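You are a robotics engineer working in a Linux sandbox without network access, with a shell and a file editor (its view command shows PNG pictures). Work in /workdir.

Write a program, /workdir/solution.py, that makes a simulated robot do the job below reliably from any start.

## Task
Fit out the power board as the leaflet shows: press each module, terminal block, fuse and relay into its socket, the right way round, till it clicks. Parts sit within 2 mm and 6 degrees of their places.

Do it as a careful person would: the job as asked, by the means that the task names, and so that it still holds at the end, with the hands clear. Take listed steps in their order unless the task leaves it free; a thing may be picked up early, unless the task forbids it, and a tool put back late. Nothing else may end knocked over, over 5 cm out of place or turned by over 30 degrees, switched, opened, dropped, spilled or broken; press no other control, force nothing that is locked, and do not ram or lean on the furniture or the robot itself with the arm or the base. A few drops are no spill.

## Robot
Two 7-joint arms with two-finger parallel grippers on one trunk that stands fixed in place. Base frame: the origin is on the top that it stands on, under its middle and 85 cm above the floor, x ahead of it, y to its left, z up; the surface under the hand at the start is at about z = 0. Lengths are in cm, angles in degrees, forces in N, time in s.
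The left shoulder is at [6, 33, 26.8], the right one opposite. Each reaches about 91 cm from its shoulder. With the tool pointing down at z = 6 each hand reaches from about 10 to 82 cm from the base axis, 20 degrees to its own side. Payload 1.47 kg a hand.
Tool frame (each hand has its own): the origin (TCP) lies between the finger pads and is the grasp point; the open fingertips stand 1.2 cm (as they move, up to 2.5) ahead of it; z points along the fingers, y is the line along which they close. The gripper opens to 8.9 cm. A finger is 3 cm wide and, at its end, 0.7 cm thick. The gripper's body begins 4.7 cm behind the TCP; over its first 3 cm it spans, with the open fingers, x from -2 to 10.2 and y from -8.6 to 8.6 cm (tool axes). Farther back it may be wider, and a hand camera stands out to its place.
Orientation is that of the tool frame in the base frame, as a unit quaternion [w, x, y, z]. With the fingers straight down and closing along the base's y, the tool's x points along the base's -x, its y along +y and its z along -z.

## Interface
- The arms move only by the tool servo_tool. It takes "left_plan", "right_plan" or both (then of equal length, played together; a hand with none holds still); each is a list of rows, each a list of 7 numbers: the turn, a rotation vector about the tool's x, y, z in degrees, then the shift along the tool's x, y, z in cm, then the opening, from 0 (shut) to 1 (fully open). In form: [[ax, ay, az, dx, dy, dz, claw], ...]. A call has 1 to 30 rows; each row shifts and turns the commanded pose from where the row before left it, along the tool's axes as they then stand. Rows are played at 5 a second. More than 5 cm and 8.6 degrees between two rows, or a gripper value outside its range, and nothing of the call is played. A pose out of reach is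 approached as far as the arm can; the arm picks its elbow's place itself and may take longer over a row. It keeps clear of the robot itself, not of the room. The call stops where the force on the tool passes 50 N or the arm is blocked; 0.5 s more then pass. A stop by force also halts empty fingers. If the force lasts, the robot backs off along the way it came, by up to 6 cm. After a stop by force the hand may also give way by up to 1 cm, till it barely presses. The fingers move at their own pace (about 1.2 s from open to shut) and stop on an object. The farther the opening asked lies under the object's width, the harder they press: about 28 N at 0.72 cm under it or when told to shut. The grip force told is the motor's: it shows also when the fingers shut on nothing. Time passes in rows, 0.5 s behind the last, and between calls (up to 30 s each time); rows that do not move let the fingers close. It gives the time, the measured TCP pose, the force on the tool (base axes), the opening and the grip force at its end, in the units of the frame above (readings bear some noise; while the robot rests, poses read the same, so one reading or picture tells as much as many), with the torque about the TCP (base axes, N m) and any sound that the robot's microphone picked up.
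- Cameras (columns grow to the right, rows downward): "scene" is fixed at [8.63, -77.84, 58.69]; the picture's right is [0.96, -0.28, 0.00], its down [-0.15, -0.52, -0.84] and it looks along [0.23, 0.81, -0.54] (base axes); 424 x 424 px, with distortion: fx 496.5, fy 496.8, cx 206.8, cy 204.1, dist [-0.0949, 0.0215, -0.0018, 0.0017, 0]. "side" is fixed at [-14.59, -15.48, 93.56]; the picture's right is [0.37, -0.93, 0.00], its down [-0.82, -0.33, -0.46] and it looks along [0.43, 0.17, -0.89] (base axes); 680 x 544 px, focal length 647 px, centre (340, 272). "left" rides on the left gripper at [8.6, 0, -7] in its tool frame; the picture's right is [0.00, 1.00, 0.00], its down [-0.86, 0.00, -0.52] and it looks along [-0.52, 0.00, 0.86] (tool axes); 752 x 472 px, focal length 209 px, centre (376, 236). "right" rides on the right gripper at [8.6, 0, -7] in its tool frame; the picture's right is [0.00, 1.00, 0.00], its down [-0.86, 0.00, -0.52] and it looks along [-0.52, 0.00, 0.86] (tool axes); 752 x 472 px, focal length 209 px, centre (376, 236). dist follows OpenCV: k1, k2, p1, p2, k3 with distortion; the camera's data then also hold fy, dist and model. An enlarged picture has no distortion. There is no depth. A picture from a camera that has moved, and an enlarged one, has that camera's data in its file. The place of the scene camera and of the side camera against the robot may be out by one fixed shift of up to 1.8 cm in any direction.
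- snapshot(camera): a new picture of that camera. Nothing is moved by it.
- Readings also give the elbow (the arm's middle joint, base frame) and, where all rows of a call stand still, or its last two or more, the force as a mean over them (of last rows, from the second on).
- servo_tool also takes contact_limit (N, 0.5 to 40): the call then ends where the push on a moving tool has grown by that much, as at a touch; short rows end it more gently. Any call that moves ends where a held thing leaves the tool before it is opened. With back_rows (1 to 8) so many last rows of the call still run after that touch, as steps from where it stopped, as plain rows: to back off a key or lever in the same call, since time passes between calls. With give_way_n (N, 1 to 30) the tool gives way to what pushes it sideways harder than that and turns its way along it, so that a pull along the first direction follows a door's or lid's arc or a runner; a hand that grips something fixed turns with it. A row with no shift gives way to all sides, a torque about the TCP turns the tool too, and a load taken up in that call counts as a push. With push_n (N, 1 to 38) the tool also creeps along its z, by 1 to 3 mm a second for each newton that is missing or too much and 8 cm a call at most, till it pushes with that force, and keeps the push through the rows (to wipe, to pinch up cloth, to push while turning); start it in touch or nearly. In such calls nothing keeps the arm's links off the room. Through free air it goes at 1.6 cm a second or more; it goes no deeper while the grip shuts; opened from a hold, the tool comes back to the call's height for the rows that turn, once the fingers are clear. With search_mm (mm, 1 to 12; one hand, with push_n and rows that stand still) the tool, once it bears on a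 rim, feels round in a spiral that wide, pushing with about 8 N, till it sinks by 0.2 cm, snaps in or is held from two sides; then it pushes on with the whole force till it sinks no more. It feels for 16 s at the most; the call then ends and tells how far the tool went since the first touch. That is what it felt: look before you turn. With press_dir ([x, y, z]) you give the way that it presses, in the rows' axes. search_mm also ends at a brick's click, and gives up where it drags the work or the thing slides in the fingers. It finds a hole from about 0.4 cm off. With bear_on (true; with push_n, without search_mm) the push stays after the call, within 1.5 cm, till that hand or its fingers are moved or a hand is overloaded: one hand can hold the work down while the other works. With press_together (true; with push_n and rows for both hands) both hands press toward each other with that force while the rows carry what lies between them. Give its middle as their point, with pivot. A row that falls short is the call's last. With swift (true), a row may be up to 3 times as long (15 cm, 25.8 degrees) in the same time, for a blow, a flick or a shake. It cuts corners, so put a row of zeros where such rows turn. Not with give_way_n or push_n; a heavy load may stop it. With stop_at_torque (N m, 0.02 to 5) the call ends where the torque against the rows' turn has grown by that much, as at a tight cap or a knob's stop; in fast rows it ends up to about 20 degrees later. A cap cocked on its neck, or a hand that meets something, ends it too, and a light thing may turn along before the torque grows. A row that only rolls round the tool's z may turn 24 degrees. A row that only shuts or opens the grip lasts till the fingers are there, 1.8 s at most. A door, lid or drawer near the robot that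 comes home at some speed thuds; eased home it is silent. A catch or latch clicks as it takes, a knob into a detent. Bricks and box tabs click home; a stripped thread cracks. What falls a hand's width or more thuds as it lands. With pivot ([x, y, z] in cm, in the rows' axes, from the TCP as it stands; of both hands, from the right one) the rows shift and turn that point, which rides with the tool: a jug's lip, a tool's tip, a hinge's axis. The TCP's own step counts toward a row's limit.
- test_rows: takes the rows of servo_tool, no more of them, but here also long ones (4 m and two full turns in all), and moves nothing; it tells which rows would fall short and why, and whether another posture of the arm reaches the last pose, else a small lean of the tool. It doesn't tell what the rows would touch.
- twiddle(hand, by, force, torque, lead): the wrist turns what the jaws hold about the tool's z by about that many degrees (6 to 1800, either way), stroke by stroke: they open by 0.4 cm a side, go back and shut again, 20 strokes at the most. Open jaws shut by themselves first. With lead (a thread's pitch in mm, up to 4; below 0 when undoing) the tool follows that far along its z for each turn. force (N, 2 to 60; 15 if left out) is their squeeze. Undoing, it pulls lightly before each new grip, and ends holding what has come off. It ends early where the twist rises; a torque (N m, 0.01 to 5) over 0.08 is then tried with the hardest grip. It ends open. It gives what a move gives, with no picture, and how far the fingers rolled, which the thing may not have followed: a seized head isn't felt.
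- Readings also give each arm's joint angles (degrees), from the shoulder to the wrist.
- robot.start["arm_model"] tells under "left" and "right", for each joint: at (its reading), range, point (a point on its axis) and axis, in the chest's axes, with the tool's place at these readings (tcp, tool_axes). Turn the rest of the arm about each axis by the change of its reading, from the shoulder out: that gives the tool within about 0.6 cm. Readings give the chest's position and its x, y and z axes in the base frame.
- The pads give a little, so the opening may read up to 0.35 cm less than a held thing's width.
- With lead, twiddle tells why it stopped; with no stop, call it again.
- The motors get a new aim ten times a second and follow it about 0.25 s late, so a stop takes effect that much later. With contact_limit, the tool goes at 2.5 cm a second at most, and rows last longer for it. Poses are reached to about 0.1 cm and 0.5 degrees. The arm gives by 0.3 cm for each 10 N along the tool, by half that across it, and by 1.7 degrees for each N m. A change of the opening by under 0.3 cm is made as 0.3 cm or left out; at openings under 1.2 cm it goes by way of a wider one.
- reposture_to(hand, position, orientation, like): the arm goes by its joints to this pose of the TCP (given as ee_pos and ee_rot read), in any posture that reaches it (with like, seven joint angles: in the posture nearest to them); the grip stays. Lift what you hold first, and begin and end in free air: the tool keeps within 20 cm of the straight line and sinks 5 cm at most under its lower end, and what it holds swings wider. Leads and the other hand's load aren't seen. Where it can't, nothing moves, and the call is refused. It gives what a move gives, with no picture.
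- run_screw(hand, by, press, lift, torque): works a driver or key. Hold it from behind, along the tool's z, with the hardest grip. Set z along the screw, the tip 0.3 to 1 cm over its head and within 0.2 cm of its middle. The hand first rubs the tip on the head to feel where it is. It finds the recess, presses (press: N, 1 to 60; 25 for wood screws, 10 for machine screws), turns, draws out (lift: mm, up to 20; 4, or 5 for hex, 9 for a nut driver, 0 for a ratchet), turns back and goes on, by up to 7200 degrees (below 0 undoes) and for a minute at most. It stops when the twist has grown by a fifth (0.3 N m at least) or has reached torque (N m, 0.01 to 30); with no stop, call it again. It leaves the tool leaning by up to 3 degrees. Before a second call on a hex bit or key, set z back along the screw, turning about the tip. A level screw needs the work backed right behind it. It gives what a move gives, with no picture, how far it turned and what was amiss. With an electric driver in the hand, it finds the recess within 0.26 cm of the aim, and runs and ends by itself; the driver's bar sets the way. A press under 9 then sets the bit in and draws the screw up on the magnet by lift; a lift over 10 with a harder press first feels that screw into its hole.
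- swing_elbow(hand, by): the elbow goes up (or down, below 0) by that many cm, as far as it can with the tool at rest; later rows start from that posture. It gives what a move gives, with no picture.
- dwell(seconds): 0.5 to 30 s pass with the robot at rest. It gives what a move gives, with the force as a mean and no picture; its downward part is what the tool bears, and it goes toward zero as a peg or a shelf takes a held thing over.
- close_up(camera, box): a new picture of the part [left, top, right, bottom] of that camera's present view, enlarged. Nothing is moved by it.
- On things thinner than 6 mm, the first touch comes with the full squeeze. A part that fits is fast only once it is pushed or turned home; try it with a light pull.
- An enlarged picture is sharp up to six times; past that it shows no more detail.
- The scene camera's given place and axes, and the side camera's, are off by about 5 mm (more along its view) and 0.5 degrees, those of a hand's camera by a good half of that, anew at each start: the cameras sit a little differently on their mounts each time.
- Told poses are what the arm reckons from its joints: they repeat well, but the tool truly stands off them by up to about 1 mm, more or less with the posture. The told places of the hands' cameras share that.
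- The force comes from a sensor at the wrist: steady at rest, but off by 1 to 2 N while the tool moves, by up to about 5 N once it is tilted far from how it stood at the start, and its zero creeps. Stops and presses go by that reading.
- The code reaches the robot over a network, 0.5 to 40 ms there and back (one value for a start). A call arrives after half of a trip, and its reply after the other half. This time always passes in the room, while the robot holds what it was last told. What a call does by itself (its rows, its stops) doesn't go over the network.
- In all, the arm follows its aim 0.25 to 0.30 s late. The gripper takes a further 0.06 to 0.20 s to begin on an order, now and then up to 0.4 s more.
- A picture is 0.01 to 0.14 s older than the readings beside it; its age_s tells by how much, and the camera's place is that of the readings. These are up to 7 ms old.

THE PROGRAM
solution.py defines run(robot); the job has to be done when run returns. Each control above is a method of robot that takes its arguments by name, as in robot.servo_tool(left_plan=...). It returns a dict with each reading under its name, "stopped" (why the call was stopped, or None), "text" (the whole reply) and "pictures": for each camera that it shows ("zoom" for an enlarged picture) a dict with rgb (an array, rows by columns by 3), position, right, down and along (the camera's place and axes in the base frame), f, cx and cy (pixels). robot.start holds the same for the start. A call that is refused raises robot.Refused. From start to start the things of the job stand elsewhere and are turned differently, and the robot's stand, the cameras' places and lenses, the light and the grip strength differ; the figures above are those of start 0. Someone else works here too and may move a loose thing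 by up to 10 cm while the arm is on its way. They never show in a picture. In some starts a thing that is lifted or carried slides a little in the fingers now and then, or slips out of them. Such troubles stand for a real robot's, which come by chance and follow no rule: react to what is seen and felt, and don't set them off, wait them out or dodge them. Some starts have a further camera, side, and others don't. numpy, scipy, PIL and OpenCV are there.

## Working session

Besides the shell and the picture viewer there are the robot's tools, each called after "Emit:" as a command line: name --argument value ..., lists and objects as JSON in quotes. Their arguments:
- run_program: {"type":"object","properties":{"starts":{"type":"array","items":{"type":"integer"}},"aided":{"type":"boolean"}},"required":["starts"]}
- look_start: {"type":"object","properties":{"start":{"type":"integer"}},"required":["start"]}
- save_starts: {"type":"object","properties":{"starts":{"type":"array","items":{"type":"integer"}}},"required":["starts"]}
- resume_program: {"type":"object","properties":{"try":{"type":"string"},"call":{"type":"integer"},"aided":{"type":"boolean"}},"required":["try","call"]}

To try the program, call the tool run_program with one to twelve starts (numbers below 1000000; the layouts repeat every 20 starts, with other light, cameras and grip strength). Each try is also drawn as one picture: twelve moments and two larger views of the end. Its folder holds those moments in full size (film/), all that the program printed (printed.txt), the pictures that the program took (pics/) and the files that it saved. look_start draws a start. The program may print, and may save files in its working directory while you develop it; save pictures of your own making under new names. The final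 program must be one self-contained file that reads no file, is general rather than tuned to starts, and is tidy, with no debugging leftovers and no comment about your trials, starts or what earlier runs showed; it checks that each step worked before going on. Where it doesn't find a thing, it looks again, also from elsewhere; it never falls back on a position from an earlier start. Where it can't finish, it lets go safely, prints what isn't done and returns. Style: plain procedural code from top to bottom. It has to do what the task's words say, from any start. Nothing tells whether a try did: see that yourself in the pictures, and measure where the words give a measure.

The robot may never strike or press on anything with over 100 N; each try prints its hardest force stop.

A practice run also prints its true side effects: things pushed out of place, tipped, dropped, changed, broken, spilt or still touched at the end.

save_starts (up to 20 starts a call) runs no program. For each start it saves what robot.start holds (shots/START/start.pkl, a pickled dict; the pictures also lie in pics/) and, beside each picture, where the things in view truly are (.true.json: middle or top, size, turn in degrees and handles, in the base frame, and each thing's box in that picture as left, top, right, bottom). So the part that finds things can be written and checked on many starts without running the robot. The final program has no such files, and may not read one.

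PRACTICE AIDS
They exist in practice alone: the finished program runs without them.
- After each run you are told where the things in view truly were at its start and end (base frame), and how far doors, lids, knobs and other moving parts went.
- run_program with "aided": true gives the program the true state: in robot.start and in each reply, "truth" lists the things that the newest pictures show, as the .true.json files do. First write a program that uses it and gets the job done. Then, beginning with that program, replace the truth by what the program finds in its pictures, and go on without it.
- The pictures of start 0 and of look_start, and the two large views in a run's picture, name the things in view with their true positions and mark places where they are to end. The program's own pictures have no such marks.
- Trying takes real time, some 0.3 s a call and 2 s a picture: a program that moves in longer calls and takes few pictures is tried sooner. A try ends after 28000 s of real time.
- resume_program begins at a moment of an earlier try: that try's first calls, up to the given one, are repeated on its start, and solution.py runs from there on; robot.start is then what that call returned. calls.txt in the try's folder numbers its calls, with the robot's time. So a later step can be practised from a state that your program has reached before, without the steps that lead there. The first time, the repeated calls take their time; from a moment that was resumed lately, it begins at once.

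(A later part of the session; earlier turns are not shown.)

```bash
cd /workdir && cat src/c_fit.py src/d_arm.py src/e_space.py
```

```text
# ---------------------------------------------------------------- fitting a model's edges to pictures

def project(view, points):
    """Pixel positions and depths of points given in the base frame."""
    q = (points - view.eye[:3, 3]) @ view.eye[:3, :3]
    depth = np.maximum(q[..., 2], 1e-3)
    return view.centre + view.f * q[..., :2] / depth[..., None], depth


def rays(view, pixels):
    flat = (np.asarray(pixels, float) - view.centre) / view.f
    return np.concatenate([flat, np.ones(flat.shape[:-1] + (1,))], -1) @ view.eye[:3, :3].T


def sample(image, pixels):
    grid = np.asarray(pixels, np.float32)
    return cv2.remap(image, grid[..., 0], grid[..., 1], cv2.INTER_LINEAR, borderMode=cv2.BORDER_REPLICATE)


def first_hit(model, origins, directions):
    """For each ray the first box that it meets (-1 for none) and how far along the ray that is."""
    slope = (1 / np.where(abs(directions) < 1e-9, 1e-9, directions)).astype(np.float32)
    origins = np.broadcast_to(origins, directions.shape).astype(np.float32)
    near, far = np.float32(0), np.float32(1e9)
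    for axis in range(3):
        a = (model.low[:, axis].astype(np.float32) - origins[:, axis, None]) * slope[:, axis, None]
        b = (model.high[:, axis].astype(np.float32) - origins[:, axis, None]) * slope[:, axis, None]
        near, far = np.maximum(near, np.minimum(a, b)), np.minimum(far, np.maximum(a, b))
    near = np.where(near <= far, near, np.inf)
    reach = near.min(1)
    return np.where(np.isfinite(reach), near.argmin(1), -1), reach


def hidden(view, points):
    """Which points lie outside the picture, or behind something known to stand in its way."""
    pixels, depth = project(view, points)
    height, width = view.image.shape[:2]
    out = (depth < 1) | (pixels < 3).any(-1) | (pixels[..., 0] > width - 4) | (pixels[..., 1] > height - 4)
    for model, T in view.blockers:
        eye = carry(inverse(T), view.eye[:3, 3])
        out |= first_hit(model, eye, carry(inverse(T), points) - eye)[1] < 0.998
    return out


def silhouette(model, eye):
    """The points on the model's edges where, seen from eye, one paint borders on another."""
    edge = model.edge
    sight = eye - edge.point
    index = np.nonzero(((sight * edge.face1).sum(1) > 0) != ((sight * edge.face2).sum(1) > 0))[0]
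    point, corner, box = edge.point[index], edge.face1[index] + edge.face2[index], edge.box[index]
    along = np.cross(edge.face1[index], edge.face2[index])
    outward = unit(np.cross(along, sight[index]))
    outward *= np.sign((outward * corner).sum(1))[:, None]
    inside, _ = first_hit(model, eye, point - 0.008 * outward - eye)
    outside, _ = first_hit(model, eye, point + 0.02 * outward - eye)
    inner, outer = model.paint[box], np.where(outside < 0, PAINT_INDEX["bench"], model.paint[outside])
    keep = (inside == box) & EDGE_COLOUR[inner, outer].any(1)
    point = point + model.bevel[box, None] * (outward - corner)
    return point[keep], along[keep], outward[keep], inner[keep], outer[keep]


def outline(model, T, view):
    """The model's edge points in a view, and the change of colour to expect across each."""
    found = silhouette(model, carry(inverse(T), view.eye[:3, 3]))
    shown = ~hidden(view, carry(T, found[0]))
    point, along, outward, inner, outer = (values[shown] for values in found)
    pixel = project(view, carry(T, point))[0]
    normal = unit(project(view, carry(T, point + 0.01 * along))[0] - pixel)[:, ::-1] * [1, -1]
    normal *= np.sign((normal * (project(view, carry(T, point + 0.01 * outward))[0] - pixel)).sum(1))[:, None]
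    either_way = ((inner == PAINT_INDEX["metal"]) | view.shadowless) & (outer == PAINT_INDEX["bench"])
    return Record(point=point, pixel=pixel, normal=normal, change=EDGE_COLOUR[inner, outer], either_way=either_way)


def edge_profiles(view, line, reach):
    """How strongly the picture shows the expected change at each whole step across the edge points."""
    steps = np.arange(-reach - 1, reach + 2)
    across = line.pixel[:, None] + steps[None, :, None] * line.normal[:, None]
    along = (line.normal[:, ::-1] * [1, -1])[:, None] * 1.5
    colours = sum(sample(view.image, across + k * along) for k in (-1, 0, 1)) / 3
    level = colours.mean(2)
    level = 0.5 * level.mean(1, keepdims=True) + 0.25 * (level[:, :-2] + level[:, 2:]) + 12
    change = (colours[:, :-2] - colours[:, 2:]) / level[..., None]
    profile = (change * line.change[:, None]).sum(2)
    return np.where(line.either_way[:, None], np.maximum(profile, 0.9 * abs(change.mean(2))), profile)


def nearest_peaks(profile, expected, window):
    """The offset and strength of the best edge near the expected offset in each profile."""
    reach = profile.shape[1] // 2
    steps = np.arange(1 - reach, reach)
    middle = profile[:, 1:-1]
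    peak = (middle >= profile[:, :-2]) & (middle > profile[:, 2:]) & (middle > 0)
    merit = np.sqrt(np.where(peak, middle, 0)) * np.exp(-0.5 * ((steps - expected[:, None]) / window) ** 2)
    rows, best = np.arange(len(profile)), merit.argmax(1)
    a, b, c = profile[rows, best], profile[rows, best + 1], profile[rows, best + 2]
    offset = steps[best] + np.clip(0.5 * (a - c) / np.minimum(a - 2 * b + c, -1e-6), -0.5, 0.5)
    return offset, np.where(merit[rows, best] > 1e-4, np.clip(b / 0.16 - 0.2, 0, 1), 0)


def fit_edges(terms, start, spread, windows=(0.12, 0.06, 0.03, 0.015), prior=None):
    """Finds the numbers x that lay model edges on picture edges.

    Each term is (model, view, placing), where placing(x) is the model's pose as that view has it. spread says
    how far each number may stray from prior. Returns x and the share of the edges that the pictures confirm.
    """
    x, spread = np.array(start, float), np.asarray(spread, float)
    prior = x.copy() if prior is None else prior
    support = 0.0
    for window in windows:
        found = []
        for model, view, placing in terms:
            T = placing(x)
            line = outline(model, T, view)
            if len(line.point) < 4:
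                continue
            scale = view.f / project(view, T[None, :3, 3])[1][0]
            width = max(window * scale, 0.9)
            slopes = np.zeros((len(line.point), len(x)))
            for k in np.nonzero(spread)[0]:
                moved = placing(x + 1e-3 * (np.arange(len(x)) == k))
                if abs(moved - T).max() > 0:
                    slopes[:, k] = ((project(view, carry(moved, line.point))[0] - line.pixel) * line.normal).sum(1) / 1e-3
            found.append((edge_profiles(view, line, int(2.5 * width) + 2), slopes, width, max(0.025 * scale, 1.2)))
        if not found:
            return x, 0.0
        step = np.zeros(len(x))
        for narrowing in (1.0, 0.8, 0.6, 0.5):
            normal_matrix = np.diag(1 / np.maximum(spread, 1e-6) ** 2)
            pull, agreement = normal_matrix @ (prior - x), []
            for profile, slopes, width, tolerance in found:
                offset, strength = nearest_peaks(profile, slopes @ step, width * narrowing)
                miss = offset - slopes @ step
                weight = 0.5 * strength / (1 + (miss / (width * narrowing)) ** 2) ** 2 / width
                normal_matrix += slopes.T @ (slopes * weight[:, None])
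                pull += slopes.T @ (weight * offset)
                agreement.append(strength * np.exp(-0.5 * (miss / tolerance) ** 2))
            step = np.linalg.solve(normal_matrix, pull)
        x += step
        support = np.concatenate(agreement).mean()
    return x, support


def nudged(T, x, frame):
    """T shifted by x[:3] along the axes of frame and turned by x[3:] about them."""
    return frame @ shift(*x[:3]) @ turn(*x[3:]) @ inverse(frame) @ T


def fit_pose(model, T, views, spread, windows=(0.12, 0.08, 0.05, 0.03, 0.015), frame=None, prior=None):
    frame = shift(*T[:3, 3]) if frame is None else frame
    x, support = fit_edges([(model, view, lambda x: nudged(T, x, frame)) for view in views], np.zeros(6), spread, windows, prior)
    return nudged(T, x, frame), support


# ---------------------------------------------------------------- the arms' geometry

DOWN = turn(y=180)
UPPER_ARM, FOREARM, WRIST_TO_TOOL = np.array([5.25, 0, 29.3]), np.array([-7.75, 0, 34.25]), np.array([-7.6, 0, 24.67])
JOINT_LOW = np.array([-175, -116, -175, -3, -175, -95, -175.0])
JOINT_HIGH = np.array([175, 118, 175, 181, 175, 178, 175.0])


def about_y(angles):
    c, s, o = np.cos(np.radians(angles)), np.sin(np.radians(angles)), np.zeros(np.shape(angles))
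    return np.stack([c, o, s, o, o + 1, o, -s, o, c], -1).reshape(np.shape(angles) + (3, 3))


def about_z(angles):
    c, s, o = np.cos(np.radians(angles)), np.sin(np.radians(angles)), np.zeros(np.shape(angles))
    return np.stack([c, -s, o, s, c, o, o, o, o + 1], -1).reshape(np.shape(angles) + (3, 3))


def arctan(y, x):
    return np.degrees(np.arctan2(y, x))


def link_frames(arm, postures):
    """Axes and origins of the seven links for each posture; the last pair is the tool's."""
    q = np.atleast_2d(postures) * arm.signs
    axes = [about_z(q[:, 0])]
    for k in range(1, 7):
        axes.append(axes[-1] @ (about_y if k % 2 else about_z)(q[:, k]))
    axes[6] = axes[6] * [-1, -1, 1]
    shoulder = np.broadcast_to(arm.shoulder, (len(q), 3))
    elbow = shoulder + axes[2] @ UPPER_ARM
    wrist = elbow + axes[3] @ FOREARM
    return axes, [shoulder, shoulder, elbow, elbow, wrist, wrist, wrist + axes[5] @ WRIST_TO_TOOL]


def tool_at(arm, posture):
    axes, origins = link_frames(arm, posture)
    return pose(axes[6][0], origins[6][0])


def true_tool(arm, told, joints, zero):
    """Where the tool stands if each joint is off its reading by zero."""
    return tool_at(arm, joints + zero) @ inverse(tool_at(arm, joints)) @ told


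def postures_for(arm, T, last_joint=np.arange(-172, 173, 4.0)):
    """All postures that put the tool at T, solved in closed form for each setting of the last joint."""
    hand_axes = (T[:3, :3] * [-1, -1, 1]) @ about_z(-last_joint)
    wrist = T[:3, 3] - arm.shoulder - hand_axes @ WRIST_TO_TOOL
    upper, fore = np.linalg.norm(UPPER_ARM), np.linalg.norm(FOREARM)
    bend = ((wrist ** 2).sum(1) - upper ** 2 - fore ** 2) / (2 * upper * fore)
    elbow = np.degrees(np.arccos(np.clip(bend, -1, 1))) + arctan(*UPPER_ARM[::2]) - arctan(*FOREARM[::2])
    lean = arctan(*(UPPER_ARM + about_y(elbow) @ FOREARM).T[::2])
    line, hinge = unit(wrist), hand_axes[:, :, 1]
    along = (line * hinge).sum(1)
    swivel = -along / (np.tan(np.radians(elbow - lean)) * np.sqrt(1 - along ** 2) + 1e-9)
    across = unit(hinge - along[:, None] * line)
    possible = (abs(bend) < 0.97) & (abs(swivel) < 1)
    found = []
    for way in (1, -1):
        side = swivel[:, None] * across + way * np.sqrt(np.maximum(1 - swivel ** 2, 0))[:, None] * np.cross(line, across)
        A = np.stack([side, np.cross(line, side), line], -1) @ about_y(-lean)
        B = (A @ about_y(elbow)).transpose(0, 2, 1) @ hand_axes
        for sign in (1, -1):
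            found.append(np.stack([arctan(sign * A[:, 1, 2], sign * A[:, 0, 2]), sign * arctan(np.hypot(A[:, 0, 2], A[:, 1, 2]), A[:, 2, 2]),
                                   arctan(sign * A[:, 2, 1], -sign * A[:, 2, 0]), elbow, arctan(-B[:, 0, 1], B[:, 1, 1]),
                                   arctan(-B[:, 2, 0], B[:, 2, 2]), last_joint], 1)[possible])
    found = np.concatenate(found) * arm.signs
    return found[((found > JOINT_LOW + 4) & (found < JOINT_HIGH - 4)).all(1)]


# ---------------------------------------------------------------- what must not be bumped

TABLE, MAT_TOP, FOAM_TOP = -2.08, -1.18, -0.18
WIDEST = 8.89
LOOSE_PARTS_HEIGHT = 4.8


def solids_of(blocks, T=np.eye(4)):
    """Rounded boxes, one in a row: axes, middle, half sizes of the core, and the radius around the core."""
    return placed(T, np.array([[*np.eye(3).ravel(), *np.add(b.high, b.low) / 2,
                                *np.maximum(np.subtract(b.high, b.low) / 2 - b.bevel, 0), b.bevel] for b in blocks]))


def placed(T, solids):
    axes = T[:3, :3] @ solids[:, :9].reshape(-1, 3, 3)
    return np.c_[axes.reshape(-1, 9), carry(T, solids[:, 9:12]), solids[:, 12:]]


def balls_of(blocks, spacing):
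    """Balls (x, y, z, radius) spread over the surfaces of rounded boxes."""
    balls = []
    for row in solids_of(blocks):
        counts = np.ceil(2 * row[12:15] / spacing).astype(int) + 1
        grid = np.array(list(itertools.product(*(np.linspace(-1, 1, n) for n in counts))))
        grid = grid[abs(grid).max(1) == 1]
        balls.append(np.c_[row[9:12] + grid * row[12:15], np.full(len(grid), row[15])])
    return np.concatenate(balls)


def moved(T, balls):
    return np.c_[carry(T, balls[:, :3]), balls[:, 3]]


def gaps(balls, solids, within=4.0):
    """How far each ball is from the nearest solid, as long as that is less than within."""
    def distances(points, some):
        axes = some[:, :9].reshape(-1, 3, 3)
        local = (points @ axes.transpose(1, 0, 2).reshape(3, -1)).reshape(len(points), -1, 3)
        out = abs(local - np.einsum("nj,njk->nk", some[:, 9:12], axes)) - some[:, 12:15]
        x, y, z = np.maximum(out, 0).transpose(2, 0, 1)
        return np.sqrt(x * x + y * y + z * z) + np.minimum(np.maximum(np.maximum(out[..., 0], out[..., 1]), out[..., 2]), 0) - some[:, 15]

    flat = balls.reshape(-1, 4)
    middle = (flat[:, :3].min(0) + flat[:, :3].max(0)) / 2
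    spread = (np.linalg.norm(flat[:, :3] - middle, axis=1) + flat[:, 3]).max()
    near = solids[distances(middle[None], solids)[0] < spread + within]
    if not len(near):
        return np.full(balls.shape[:-1], within)
    return np.minimum(distances(flat[:, :3], near).min(1) - flat[:, 3], within).reshape(balls.shape[:-1])


def fingertip(opening):
    """How far the fingertips stand ahead of the tool's origin."""
    return np.sqrt(5.5 ** 2 - (opening / 2 - 0.9) ** 2) - 2.97


def finger_blocks(opening):
    tip, blocks = fingertip(opening), []
    for side in (1, -1):
        inner = side * opening / 2
        blocks += [block(1.6, (inner, inner + side * 0.72), (tip - 4.3, tip), "black"),
                   block(0.9, (inner + side * 0.5, inner + side * 1.4), (tip - 4.3, tip - 0.65), "black")]
    return blocks


def palm_blocks(opening):
    tip = fingertip(opening)
    blocks = [block(2.7, 5.2, (-8, -4.4), "white", 1.0), block(3.6, 5.3, (-15, -7), "white", 1.5), block((-5.3, -3), 1.8, (-15, -8.3), "black")]
    for side in (1, -1):
        inner = side * opening / 2
        blocks += [block(1.55, (inner, inner + side * 2.2), (tip - 7.2, tip - 3.7), "black", 0.4),
                   block(1.2, (inner + side, inner + side * 4.9), (-8, tip - 5.3), "black", 0.6)]
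    return blocks


CAMERA_BLOCKS = [block((6.3, 10.2), 2.3, (-10.7, -6.7), "black", 0.5), block((3, 7.5), 1.0, (-13.5, -9), "black", 1.0)]
LINK_BALLS = np.array([  # link, place in its frame, radius
    (0, 0, 0, -22, 5), (0, 0, 0, -16, 5), (0, 0, 0, -10, 5), (0, 0, 0, -5, 5.5), (0, 0, 0, 0, 6), (1, 0, 6.5, 0, 6), (1, 0, 5, 8, 5.5),
    (1, 0, 1, 15, 5), (2, -4, 0, -9, 5), (2, 0, 3, 0, 5.5), (3, 0, -4, 0, 5.5), (3, -4, -3, 6, 5), (3, -7.75, 0, 12, 4.5),
    (3, -7.75, 0, 19, 4.5), (4, 0, -3, -9, 4.5), (4, 0, -6, -4, 4.3), (4, 0, -6, 0, 4.3), (5, 0, 1.5, 0, 4.3), (5, -4, 0, 0, 4.5),
    (5, -7.6, 0, 1, 4.5), (5, -7.6, 0, 6, 4.3), (6, 0, 2, -11.5, 4), (6, 0, -2, -11.5, 4), (6, 0, 2.7, -6.5, 3), (6, 0, -2.7, -6.5, 3),
    (6, 8.3, 0, -8.7, 3), (6, -4, 0, -11, 2.5), (6, 0, 0, -0.5, 2.8)])
LINKS = LINK_BALLS[:, 0].astype(int)
MAY_MEET = (LINKS[:, None] - LINKS[None, :] >= 3) & ((LINKS[None, :] < 2) | (LINKS[:, None] == 6))


@functools.lru_cache(maxsize=None)
def hand_shape(opening):
    fingers, rest = finger_blocks(opening), palm_blocks(opening) + CAMERA_BLOCKS
    return Record(solids=solids_of(fingers + rest), body=balls_of(rest, 1.6), coarse=balls_of(fingers + rest, 4.4), tips=balls_of(fingers, 0.55),
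                  model=build_model(fingers + palm_blocks(opening), 99))


def arm_balls(arm, postures):
    axes, origins = link_frames(arm, postures)
    centres = np.stack([origins[int(row[0])] + axes[int(row[0])] @ row[1:4] for row in LINK_BALLS], 1)
    return np.concatenate([centres, np.broadcast_to(LINK_BALLS[:, 4:], centres.shape[:2] + (1,))], -1)


def arm_solids(arm, posture, opening):
    """An arm as an obstacle for the other one, with the berth that the robot itself wants between them."""
    balls = arm_balls(arm, posture)[0][LINKS < 6]
    links = np.c_[np.tile(np.eye(3).ravel(), (len(balls), 1)), balls[:, :3], np.zeros((len(balls), 3)), balls[:, 3] + 2]
    return np.concatenate([links, placed(tool_at(arm, posture), hand_shape(round(opening, 1)).solids)])


def arm_gaps(arm, postures, solids):
    """For each posture how far the arm stays from the solids and from itself."""
    balls = arm_balls(arm, postures)
    a, b = np.nonzero(MAY_MEET)
    own = np.linalg.norm(balls[:, a, :3] - balls[:, b, :3], axis=-1) - balls[:, a, 3] - balls[:, b, 3]
    return np.minimum(gaps(balls[:, (LINKS > 0) & (LINKS < 6)], solids).min(1), own.min(1))


def stand_solids(arms):
    """The post between the arms, and the flanges under them."""
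    blocks = [block(4.7, 4.7, (-5, 14.7), None, 4.7), block((-10, 8), 3.2, (10, 13.5), None)]
    post = solids_of([block(2.4, 2.4, (-3, 80), None, 2.4)], shift(z=12) @ turn(y=-12))
    flanges = [solids_of([block(6.1, 2.6, (0, 1.2), None)], shift(*arm.shoulder[:2]) @ turn(z=angle))
               for arm in arms for angle in range(0, 180, 45)]
    columns = [solids_of([block(4.7, 4.7, (-5, 19), None, 4.7)], shift(*arm.shoulder[:2])) for arm in arms]
    return np.concatenate([solids_of(blocks), post] + flanges + columns)


def bench_solids(board):
    """The table and all that is set up around the board: mat, fuse foam, brackets, leaflet, bench tools, drawers and shelf."""
    blocks = [block(150, 150, (TABLE - 9, TABLE), None), block(9.1, 25, (TABLE - 9, MAT_TOP), None),
              block(about(-4.8, 0.8), about(17.8, 6.3), (TABLE, FOAM_TOP), None), block(6.0, 9.3, (TABLE, 0), None),
              block((-5.0, -3.6), (-7.4, -5.0), (0, 1.2), None),
              block((-7, 4.5), (36, 42), (TABLE, 2.2), None), block((-1.4, 3.6), (36.4, 42), (0, 4.1), None),
              block((-7, 4.5), (42, 51), (TABLE, 5), None), block((-15, 50), (51, 100), (TABLE, 12), None),
              block((29, 70), 150, (TABLE, 120), None), block((19, 70), (35, 150), (TABLE, 120), None)]
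    blocks += [block((x * 4.8, x * 6.5), (y * 8.1, y * 9.8), (TABLE, 0.4), None) for x in (1, -1) for y in (1, -1)]
    blocks += [b for b in board_blocks() if b.high[2] - b.low[2] > 0.5]
    leaflet = solids_of([block((0, 15), (-21.5, 23.5), (0, 30.2), None)], board @ shift(10.3, 0, TABLE) @ turn(y=26))
    return np.concatenate([solids_of(blocks, board), leaflet])
```

```bash
cd /workdir && cat src/f_move.py src/g_board.py
```

```text
# ---------------------------------------------------------------- moving

NOMINAL_MOUNT = shift(8.6, 0, -7.03) @ turn(y=-31.165) @ turn(z=90)
REST = np.array([10, -42, -42, 129, -27, 87, 0.0])
TRAVEL_GAP = 1.5


class Setback(Exception):
    """A step did not work out; the part is looked for and tried again."""


def set_up(robot):
    """The record of all that is known about the robot and the bench."""
    cell = Record(robot=robot, now=robot.start, arms=[], board=None, parts=parts_list(), loose=[], failed=[], random=np.random.default_rng(0),
                  bench=solids_of([block(150, 150, (-9, 15), None), block((36, 150), 150, (-9, 22), None)]))
    for name, side in (("right", -1), ("left", 1)):
        model = robot.start["arm_model"][name]
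        arm = Record(name=name, side=side, shoulder=np.add(model["point"][1], robot.start["chest position"]),
                     signs=np.array([round(model["axis"][0][2]), 1] * 4)[:7], opening=WIDEST, asked=WIDEST, load=None,
                     mount=NOMINAL_MOUNT, zero=np.zeros(7), white=np.ones(3))
        arm.aim, arm.at_rest = reckoned(cell, arm), arm_solids(arm, REST, WIDEST)
        arm.eye_bias = told_tool(robot.start["pictures"][name])[:3, 3] - arm.aim[:3, 3]
        cell.arms.append(arm)
    cell.arms[0].other, cell.arms[1].other = cell.arms[::-1]
    cell.stand = stand_solids(cell.arms)
    return cell


def reading(cell, arm, name):
    return np.array(cell.now[f"{arm.name}_{name}"], float)


def reckoned(cell, arm):
    """The tool's pose as the arm reckons it."""
    w, x, y, z = reading(cell, arm, "ee_rot")
    return pose(Rotation.from_quat([x, y, z, w]).as_matrix(), reading(cell, arm, "ee_pos"))


def tool(cell, arm):
    return true_tool(arm, reckoned(cell, arm), reading(cell, arm, "joint angles"), arm.zero)


def aim(cell, arm):
    """Where the tool was last sent."""
    return tool(cell, arm) @ inverse(reckoned(cell, arm)) @ arm.aim


def told_tool(picture):
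    """The tool's pose that goes with the place told for a hand camera."""
    axes = Rotation.from_matrix(np.array([picture["right"], picture["down"], picture["along"]]).T).as_matrix()
    return pose(axes, picture["position"]) @ inverse(NOMINAL_MOUNT)


def glide(cell, arm, goal, step=4.0, **options):
    """Takes the tool straight to goal. Returns why it stopped short, or None."""
    start, goal = arm.aim, reckoned(cell, arm) @ inverse(tool(cell, arm)) @ goal
    way, twist = goal[:3, 3] - start[:3, 3], turn_vector(start[:3, :3].T @ goal[:3, :3])
    count = int(np.clip(np.ceil(max(np.linalg.norm(way) / step, np.linalg.norm(twist) / 8)), 1, 30))
    rows = [[*twist / count, *way / count @ (start @ turn(*twist * k / count))[:3, :3], arm.asked / WIDEST] for k in range(count)]
    cell.now = cell.robot.servo_tool(**{arm.name + "_plan": np.array(rows).tolist()}, **options)
    stopped = cell.now["stopped"] or ("out of reach" if "out of reach" in cell.now["text"] else None)
    arm.aim = reckoned(cell, arm) if stopped else goal
    if stopped and "on the row's line" in stopped:
        share = np.clip((arm.aim[:3, 3] - start[:3, 3]) @ way / (way @ way + 1e-9), 0, 1)
        arm.aim = shift(*way * share) @ start @ turn(*twist * share)
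    if apart(arm.aim, reckoned(cell, arm))[0] > 0.3 and np.linalg.norm(reading(cell, arm, "wrist_force")) < 3:
        arm.aim = reckoned(cell, arm)
    return stopped


def move(cell, arm, goal, step=4.0, **options):
    stopped = glide(cell, arm, goal, step, **options)
    if stopped:
        raise Setback(f"the {arm.name} hand did not get where it was sent: {stopped}")


def set_fingers(cell, arm, opening):
    """Opens or shuts the fingers and returns the width at which they came to rest."""
    arm.asked = float(np.clip(opening, 0, WIDEST))
    cell.now = cell.robot.servo_tool(**{arm.name + "_plan": [[0, 0, 0, 0, 0, 0, arm.asked / WIDEST]]})
    arm.opening = max(float(reading(cell, arm, "opening")), 0.0)
    return arm.opening


def settle(cell, seconds=0.5):
    cell.now = cell.robot.dwell(seconds=seconds)


def surroundings(cell, arm, with_other=True):
    """The solids that a travelling arm has to stay clear of."""
    solids = [cell.bench, cell.stand, solids_of([block(150, 150, (-9, LOOSE_PARTS_HEIGHT), None)])]
    if with_other:
        solids.append(arm_solids(arm.other, reading(cell, arm.other, "joint angles"), arm.other.opening))
        solids.append(solids_of([block(r, r, r, None, r) for r in load_balls(arm.other)[:, 3]],
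                                tool(cell, arm.other) @ shift(*load_balls(arm.other)[0, :3])))
    return np.concatenate(solids)


def load_balls(arm):
    """A ball around what the hand holds, in the tool's frame."""
    if arm.load is None:
        return np.zeros((1, 4))
    return np.array([[*carry(arm.load.in_hand, arm.load.kind.middle), arm.load.kind.radius]])


def travel_balls(arm):
    return np.concatenate([hand_shape(round(arm.opening, 1)).coarse, load_balls(arm)])


def awkwardness(arm, postures):
    """Counts against an elbow that is low or folded, a wrist turned over and joints near their ends."""
    elbow_height = link_frames(arm, postures)[1][2][:, 2] - arm.shoulder[2]
    spare = np.minimum(postures - JOINT_LOW, JOINT_HIGH - postures)
    return (0.25 * np.maximum(0, 24 - elbow_height) + 0.15 * np.maximum(0, 22 - spare).sum(1)
            + 0.04 * np.maximum(0, abs(postures[:, [0, 2, 4]]) - 85).sum(1)
            + np.maximum(0, postures[:, 3] - 138) * np.where(postures[:, 5] < 20, 0.5, 0.2))


def effort(arm, postures, near):
    change = abs(postures - near) * [1, 1, 1, 1, 1, 1, 0.5]
    return awkwardness(arm, postures) + 0.012 * change.sum(1) + 0.015 * change.max(1, initial=0)


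def free_postures(arm, T, solids, near):
    """The postures for T that keep the arm clear, the best first, and what each costs when coming from near."""
    postures = postures_for(arm, T)
    if len(postures):
        clearance = arm_gaps(arm, postures, solids)
        postures, clearance = postures[clearance > TRAVEL_GAP], clearance[clearance > TRAVEL_GAP]
    if not len(postures):
        return np.zeros((0, 7)), np.zeros(0)
    cost = effort(arm, postures, near) + 0.6 * (4 - clearance)
    return postures[cost.argsort()], np.sort(cost)


def way_gap(arm, start, end, solids, ceiling=np.inf):
    """The least clearance while the joints go straight from start to end; none if the tool rises over the ceiling."""
    postures = np.linspace(start, end, int(abs(end - start).sum() / 12) + 3)
    axes, origins = link_frames(arm, postures)
    if origins[6][:, 2].max() > ceiling:
        return -1.0
    balls = travel_balls(arm)
    centres = origins[6][:, None] + balls[:, :3] @ axes[6].transpose(0, 2, 1)
    swept = np.concatenate([centres, np.broadcast_to(balls[:, 3:], centres.shape[:2] + (1,))], -1)
    return min(gaps(swept, solids).min(), arm_gaps(arm, postures, solids).min())


def find_route(cell, arm, start, end, solids):
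    """Postures that lead from start to end through free air, or None. A held part is kept low."""
    needed = min(TRAVEL_GAP, way_gap(arm, start, start, solids), way_gap(arm, end, end, solids)) - 0.3
    first, last = tool_at(arm, start)[:3, 3], tool_at(arm, end)[:3, 3]
    ceiling = max(first[2], last[2]) + (5 if arm.load else 25)
    if way_gap(arm, start, end, solids, ceiling) > needed:
        return [end]
    branches = [[start]], [[end]]
    for attempt in range(400):
        share, scatter = cell.random.uniform(0.1, 0.9), min(3 + attempt / 4, 35)
        via = np.clip(start + share * (end - start) + cell.random.normal(0, scatter, 7), JOINT_LOW + 8, JOINT_HIGH - 8)
        place = first + share * (last - first) + cell.random.normal([0, 0, 2], 2 + scatter / 4)
        on_the_line = postures_for(arm, pose(tool_at(arm, via)[:3, :3], place))
        if attempt % 4 < 3 and len(on_the_line):
            via = on_the_line[abs(on_the_line - via).sum(1).argmin()]
        if way_gap(arm, via, via, solids) < 2.5:
            continue
        links = []
        for grown in branches:
            nearest = grown[:1] + sorted(grown[1:], key=lambda branch: abs(branch[-1] - via).sum())[:2]
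            links.append(next((branch for branch in nearest if way_gap(arm, branch[-1], via, solids, ceiling + attempt / 8) > needed), None))
        if all(links):
            return links[0][1:] + [via] + links[1][::-1]
        for grown, link in zip(branches, links):
            if link:
                grown.append(link + [via])
    return None


def legs(arm, start, end):
    """Postures along the straight way of the joints, so close together that the robot has no cause to choose another."""
    postures = np.linspace(start, end, 13)
    path = link_frames(arm, postures)[1][6]
    strays = np.linalg.norm(path - np.linspace(path[0], path[-1], 13), axis=1).max() > 12
    if strays or path[:, 2].min() < path[[0, -1], 2].min() - 3 or abs(end - start).max() > 150:
        return legs(arm, start, postures[6]) + legs(arm, postures[6], end)
    return [end]


def travel(cell, arm, posture, solids):
    """Takes the arm to a posture through free air. Returns whether it got there."""
    route = find_route(cell, arm, reading(cell, arm, "joint angles"), posture, solids)
    for via in route or ():
        for leg in legs(arm, reading(cell, arm, "joint angles"), via):
            T = tool_at(arm, leg)
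            x, y, z, w = Rotation.from_matrix(T[:3, :3]).as_quat().tolist()
            try:
                cell.now = cell.robot.reposture_to(hand=arm.name, position=T[:3, 3].tolist(), orientation=[w, x, y, z], like=leg.tolist())
            except cell.robot.Refused:
                return False
            arm.aim = reckoned(cell, arm) if cell.now["stopped"] else T
            if cell.now["stopped"]:
                raise Setback(f"the {arm.name} arm was stopped on its way: {cell.now['stopped']}")
    return route is not None


def visit(cell, arm, poses, near=None, worst=40.0):
    """Travels to the handiest of the poses, in a posture no more awkward than worst. Returns whether it got there."""
    solids, options, tried = surroundings(cell, arm), [], []
    for T in poses:
        if gaps(moved(T, travel_balls(arm)), solids).min() > 0.3:
            postures, costs = free_postures(arm, T, solids, reading(cell, arm, "joint angles") if near is None else near)
            options += [(cost, q) for cost, q, awkward in zip(costs, postures, awkwardness(arm, postures)) if awkward < worst]
    for _, posture in sorted(options, key=lambda option: option[0]):
        if len(tried) < 5 and all(abs(posture - earlier).max() > 25 for earlier in tried):
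            tried.append(posture)
            if travel(cell, arm, posture - arm.zero, solids):
                return True
    return False


def parked(cell, arm):
    return abs(reading(cell, arm, "joint angles") - REST).max() < 4


def park(cell, arm):
    """Takes a hand out of the way, up and to its own side."""
    if not parked(cell, arm) and not any(travel(cell, arm, REST, surroundings(cell, arm)) for _ in range(3)):
        raise Setback(f"the {arm.name} arm finds no way to its resting place")


# ---------------------------------------------------------------- looking

def look(cell, arm, target, half):
    """A picture by the hand's camera that shows at least half cm to each side of target."""
    wide = cell.robot.start["pictures"][arm.name]
    size = np.array(wide["rgb"].shape[1::-1], float)
    pixel, depth = project(Record(eye=tool(cell, arm) @ arm.mount, f=wide["f"], centre=size / 2), np.asarray(target, float))
    reach = size / 2 / np.clip(size[1] / 2 * depth / (wide["f"] * half), 1.0, 6.0)
    pixel = np.clip(pixel, reach, size - reach)
    picture = cell.robot.close_up(camera=arm.name, box=[*map(float, pixel - reach), *map(float, pixel + reach)])["pictures"]["zoom"]
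    joints = reading(cell, arm, "joint angles")
    T = true_tool(arm, shift(*-arm.eye_bias) @ told_tool(picture), joints, arm.zero)
    return Record(image=cv2.GaussianBlur(picture["rgb"].astype(np.float32), (0, 0), 0.8) / arm.white.astype(np.float32),
                  tool=T, joints=joints, eye=T @ arm.mount, f=picture["f"], centre=np.array([picture["cx"], picture["cy"]]) - 0.5,
                  blockers=[(hand_shape(round(arm.opening, 1)).model, T)], shadowless=False)


def viewing_poses(arm, target, bearing, slant, distance):
    """Tool poses from which the camera sees target past the fingers, looking toward bearing at a slant from the vertical."""
    sight = (turn(z=bearing) @ turn(y=-slant))[:3, :3] @ [0, 0, -1]
    poses = []
    for yaw in range(0, 360, 30):
        upright = turn(z=yaw) @ DOWN
        x, _, z = upright[:3, :3].T @ sight
        axes = (upright @ turn(y=arctan(x, z) - np.clip(arctan(x, z), -26, 6)))[:3, :3]
        poses.append(pose(axes, target - distance * sight - axes @ arm.mount[:3, 3]))
    return poses


# ---------------------------------------------------------------- finding the board, and how each camera sits on its hand

def chroma(image):
    """Colour without brightness."""
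    level = image.mean(-1, keepdims=True)
    return (image - level) / (level + 6)


def top_view(view, height, corner, size, scale):
    """The picture laid onto a level plane (rows along x, columns along y), and where it shows that plane."""
    xs, ys = np.meshgrid(*(corner[k] + np.arange(int(size[k] * scale)) / scale for k in (0, 1)), indexing="ij")
    points = np.stack([xs, ys, np.full(xs.shape, height)], -1)
    coarse = points[::4, ::4]
    unseen = hidden(view, coarse.reshape(-1, 3)).reshape(coarse.shape[:2]).astype(np.uint8)
    unseen = cv2.resize(cv2.dilate(unseen, np.ones((3, 3))), xs.shape[::-1], interpolation=cv2.INTER_NEAREST)
    return sample(view.image, project(view, points)[0]), unseen == 0


def board_in(view):
    """The board's pose in a picture from above and how well the picture confirms it."""
    corner, scale, reach = np.array([-5.0, -60.0]), 3, 42
    image, seen = top_view(view, -TABLE, corner, (75, 120), scale)
    green = np.where(seen, np.clip(chroma(image) @ [-0.5, 1, -0.5], 0, 0.2) - 0.1, 0).astype(np.float32)
    grid = np.stack([*np.meshgrid(*[np.arange(-reach, reach + 1) / scale] * 2, indexing="ij"), np.full((2 * reach + 1,) * 2, 5.0)], -1)
    box = first_hit(BOARD, grid.reshape(-1, 3), np.broadcast_to([0, 0, -1.0], (grid.size // 3, 3)))[0].reshape(grid.shape[:2])
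    rim = (box < 0) & (cv2.dilate((box >= 0).astype(np.uint8), np.ones((11, 11))) > 0)
    pattern = ((box == 0).astype(np.float32) - rim - 0.5 * (box > 0)).astype(np.float32)
    yaws = np.arange(0, 360, 5.0)
    match = np.array([cv2.filter2D(green, -1, cv2.warpAffine(pattern, cv2.getRotationMatrix2D((reach, reach), yaw, 1), pattern.shape),
                                   borderType=cv2.BORDER_CONSTANT) for yaw in yaws])
    fits = []
    for _ in range(3):
        k, row, column = np.unravel_index(match.argmax(), match.shape)
        match[:, max(row - 30, 0):row + 30, max(column - 30, 0):column + 30] = -np.inf
        guess = shift(*corner + np.array([row, column]) / scale, -TABLE) @ turn(z=yaws[k])
        fits += [fit_pose(BOARD, guess @ turn(z=yaw), [view], (1, 1, 0.6, 0.3, 0.3, 4), (0.8, 0.5, 0.3, 0.2, 0.1)) for yaw in (0, 180)]
    return max(fits, key=lambda fit: fit[1])


def set_white(arm, view):
    """Takes the camera's colour cast from the bright part of a picture of the bench."""
    colours = view.image[::4, ::4].reshape(-1, 3)
    level = colours.mean(1)
    bright = (level > np.percentile(level, 45)) & (colours.max(1) < 245)
    cast = np.median(colours[bright] / level[bright, None], axis=0)
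    arm.white = arm.white * cast
    view.image /= cast


def find_board(cell):
    arm = cell.arms[0]
    for hand in cell.arms:
        T = tool(cell, hand)
        if T[2, 3] < hand.shoulder[2] + 3:
            glide(cell, hand, shift(z=hand.shoulder[2] + 3 - T[2, 3]) @ T)
    park(cell, arm.other)
    for x, y in ((28, -6), (28, 8), (26, -20), (34, 0), (20, -8)):
        if visit(cell, arm, [shift(x, y, 28) @ DOWN]):
            settle(cell)
            view = look(cell, arm, (x, y, 0), 24)
            set_white(arm, view)
            board, support = board_in(view)
            if support > 0.42:
                cell.board, cell.bench = board, bench_solids(board)
                return
    raise Setback("the power board is not to be seen")


def board_sightings(cell, arm):
    """Views of the board from several sides and in unlike postures, each with the board's pose as it shows there."""
    park(cell, arm.other)
    middle, sightings = cell.board[:3, 3], []
    for yaw, sideways, forward, swing in ((0, 0, 0, 0), (0, 0, 32, 0), (0, 28, -18, -40), (90, 0, 30, 40), (90, 0, -25, 0),
                                          (180, 0, -28, 40), (180, 25, 10, -60)):
        axes = turn(z=arm.side * yaw) @ DOWN @ turn(x=arm.side * sideways) @ turn(y=forward)
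        poses = [shift(*middle) @ axes @ shift(*-arm.mount[:3, 3] - [-4, 0, distance]) for distance in (22, 25)]
        if visit(cell, arm, poses, reading(cell, arm, "joint angles") + swing * np.array([1, 0, -1, 0, 0, 0, 0]), worst=8):
            settle(cell)
            if not sightings:
                set_white(arm, look(cell, arm, middle, 20))
            view = look(cell, arm, middle, 8)
            board, support = fit_pose(BOARD, cell.board, [view], (1, 1, 1, 2, 2, 2), (0.8, 0.6, 0.5, 0.4, 0.3, 0.2, 0.12, 0.06, 0.03))
            if support > 0.42:
                sightings.append((view, board))
    if len(sightings) < 3:
        raise Setback(f"the {arm.name} camera does not get a clear look at the board")
    return sightings


def calibrate(cell):
    """Learns where the board is, how each camera sits on its hand and how far each joint is off its reading."""
    sightings = [board_sightings(cell, arm) for arm in cell.arms]
    level = shift(*cell.board[:3, 3]) @ turn(z=arctan(cell.board[1, 0], cell.board[0, 0]))
    corners = np.array(list(itertools.product((-5, 5), (-7, 7), (0,))))

    def unpack(x):
        board = shift(*x[:3]) @ level @ turn(z=x[3])
        return board, [(NOMINAL_MOUNT @ shift(*y[:3]) @ turn(*y[3:6]), y[6:]) for y in x[4:].reshape(2, 13)]

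    def misses(x):
        board, settings = unpack(x)
        found = [x / ([2, 2, 2, 4] + ([0.4] * 6 + [0.15] * 7) * 2)]
        for arm, (mount, zero), seen in zip(cell.arms, settings, sightings):
            for view, shown in seen:
                lens = Record(eye=true_tool(arm, view.tool, view.joints, zero) @ mount, f=view.f, centre=view.centre)
                pixels, depth = project(lens, carry(board, corners))
                found.append(((pixels - project(view, carry(shown, corners))[0]) * depth[:, None] / view.f / 0.025).ravel())
        return np.concatenate(found)

    cell.board, settings = unpack(least_squares(misses, np.zeros(30), loss="soft_l1", f_scale=2.0).x)
    cell.bench = bench_solids(cell.board)
    for arm, (mount, zero) in zip(cell.arms, settings):
        arm.mount, arm.zero = mount, zero
```

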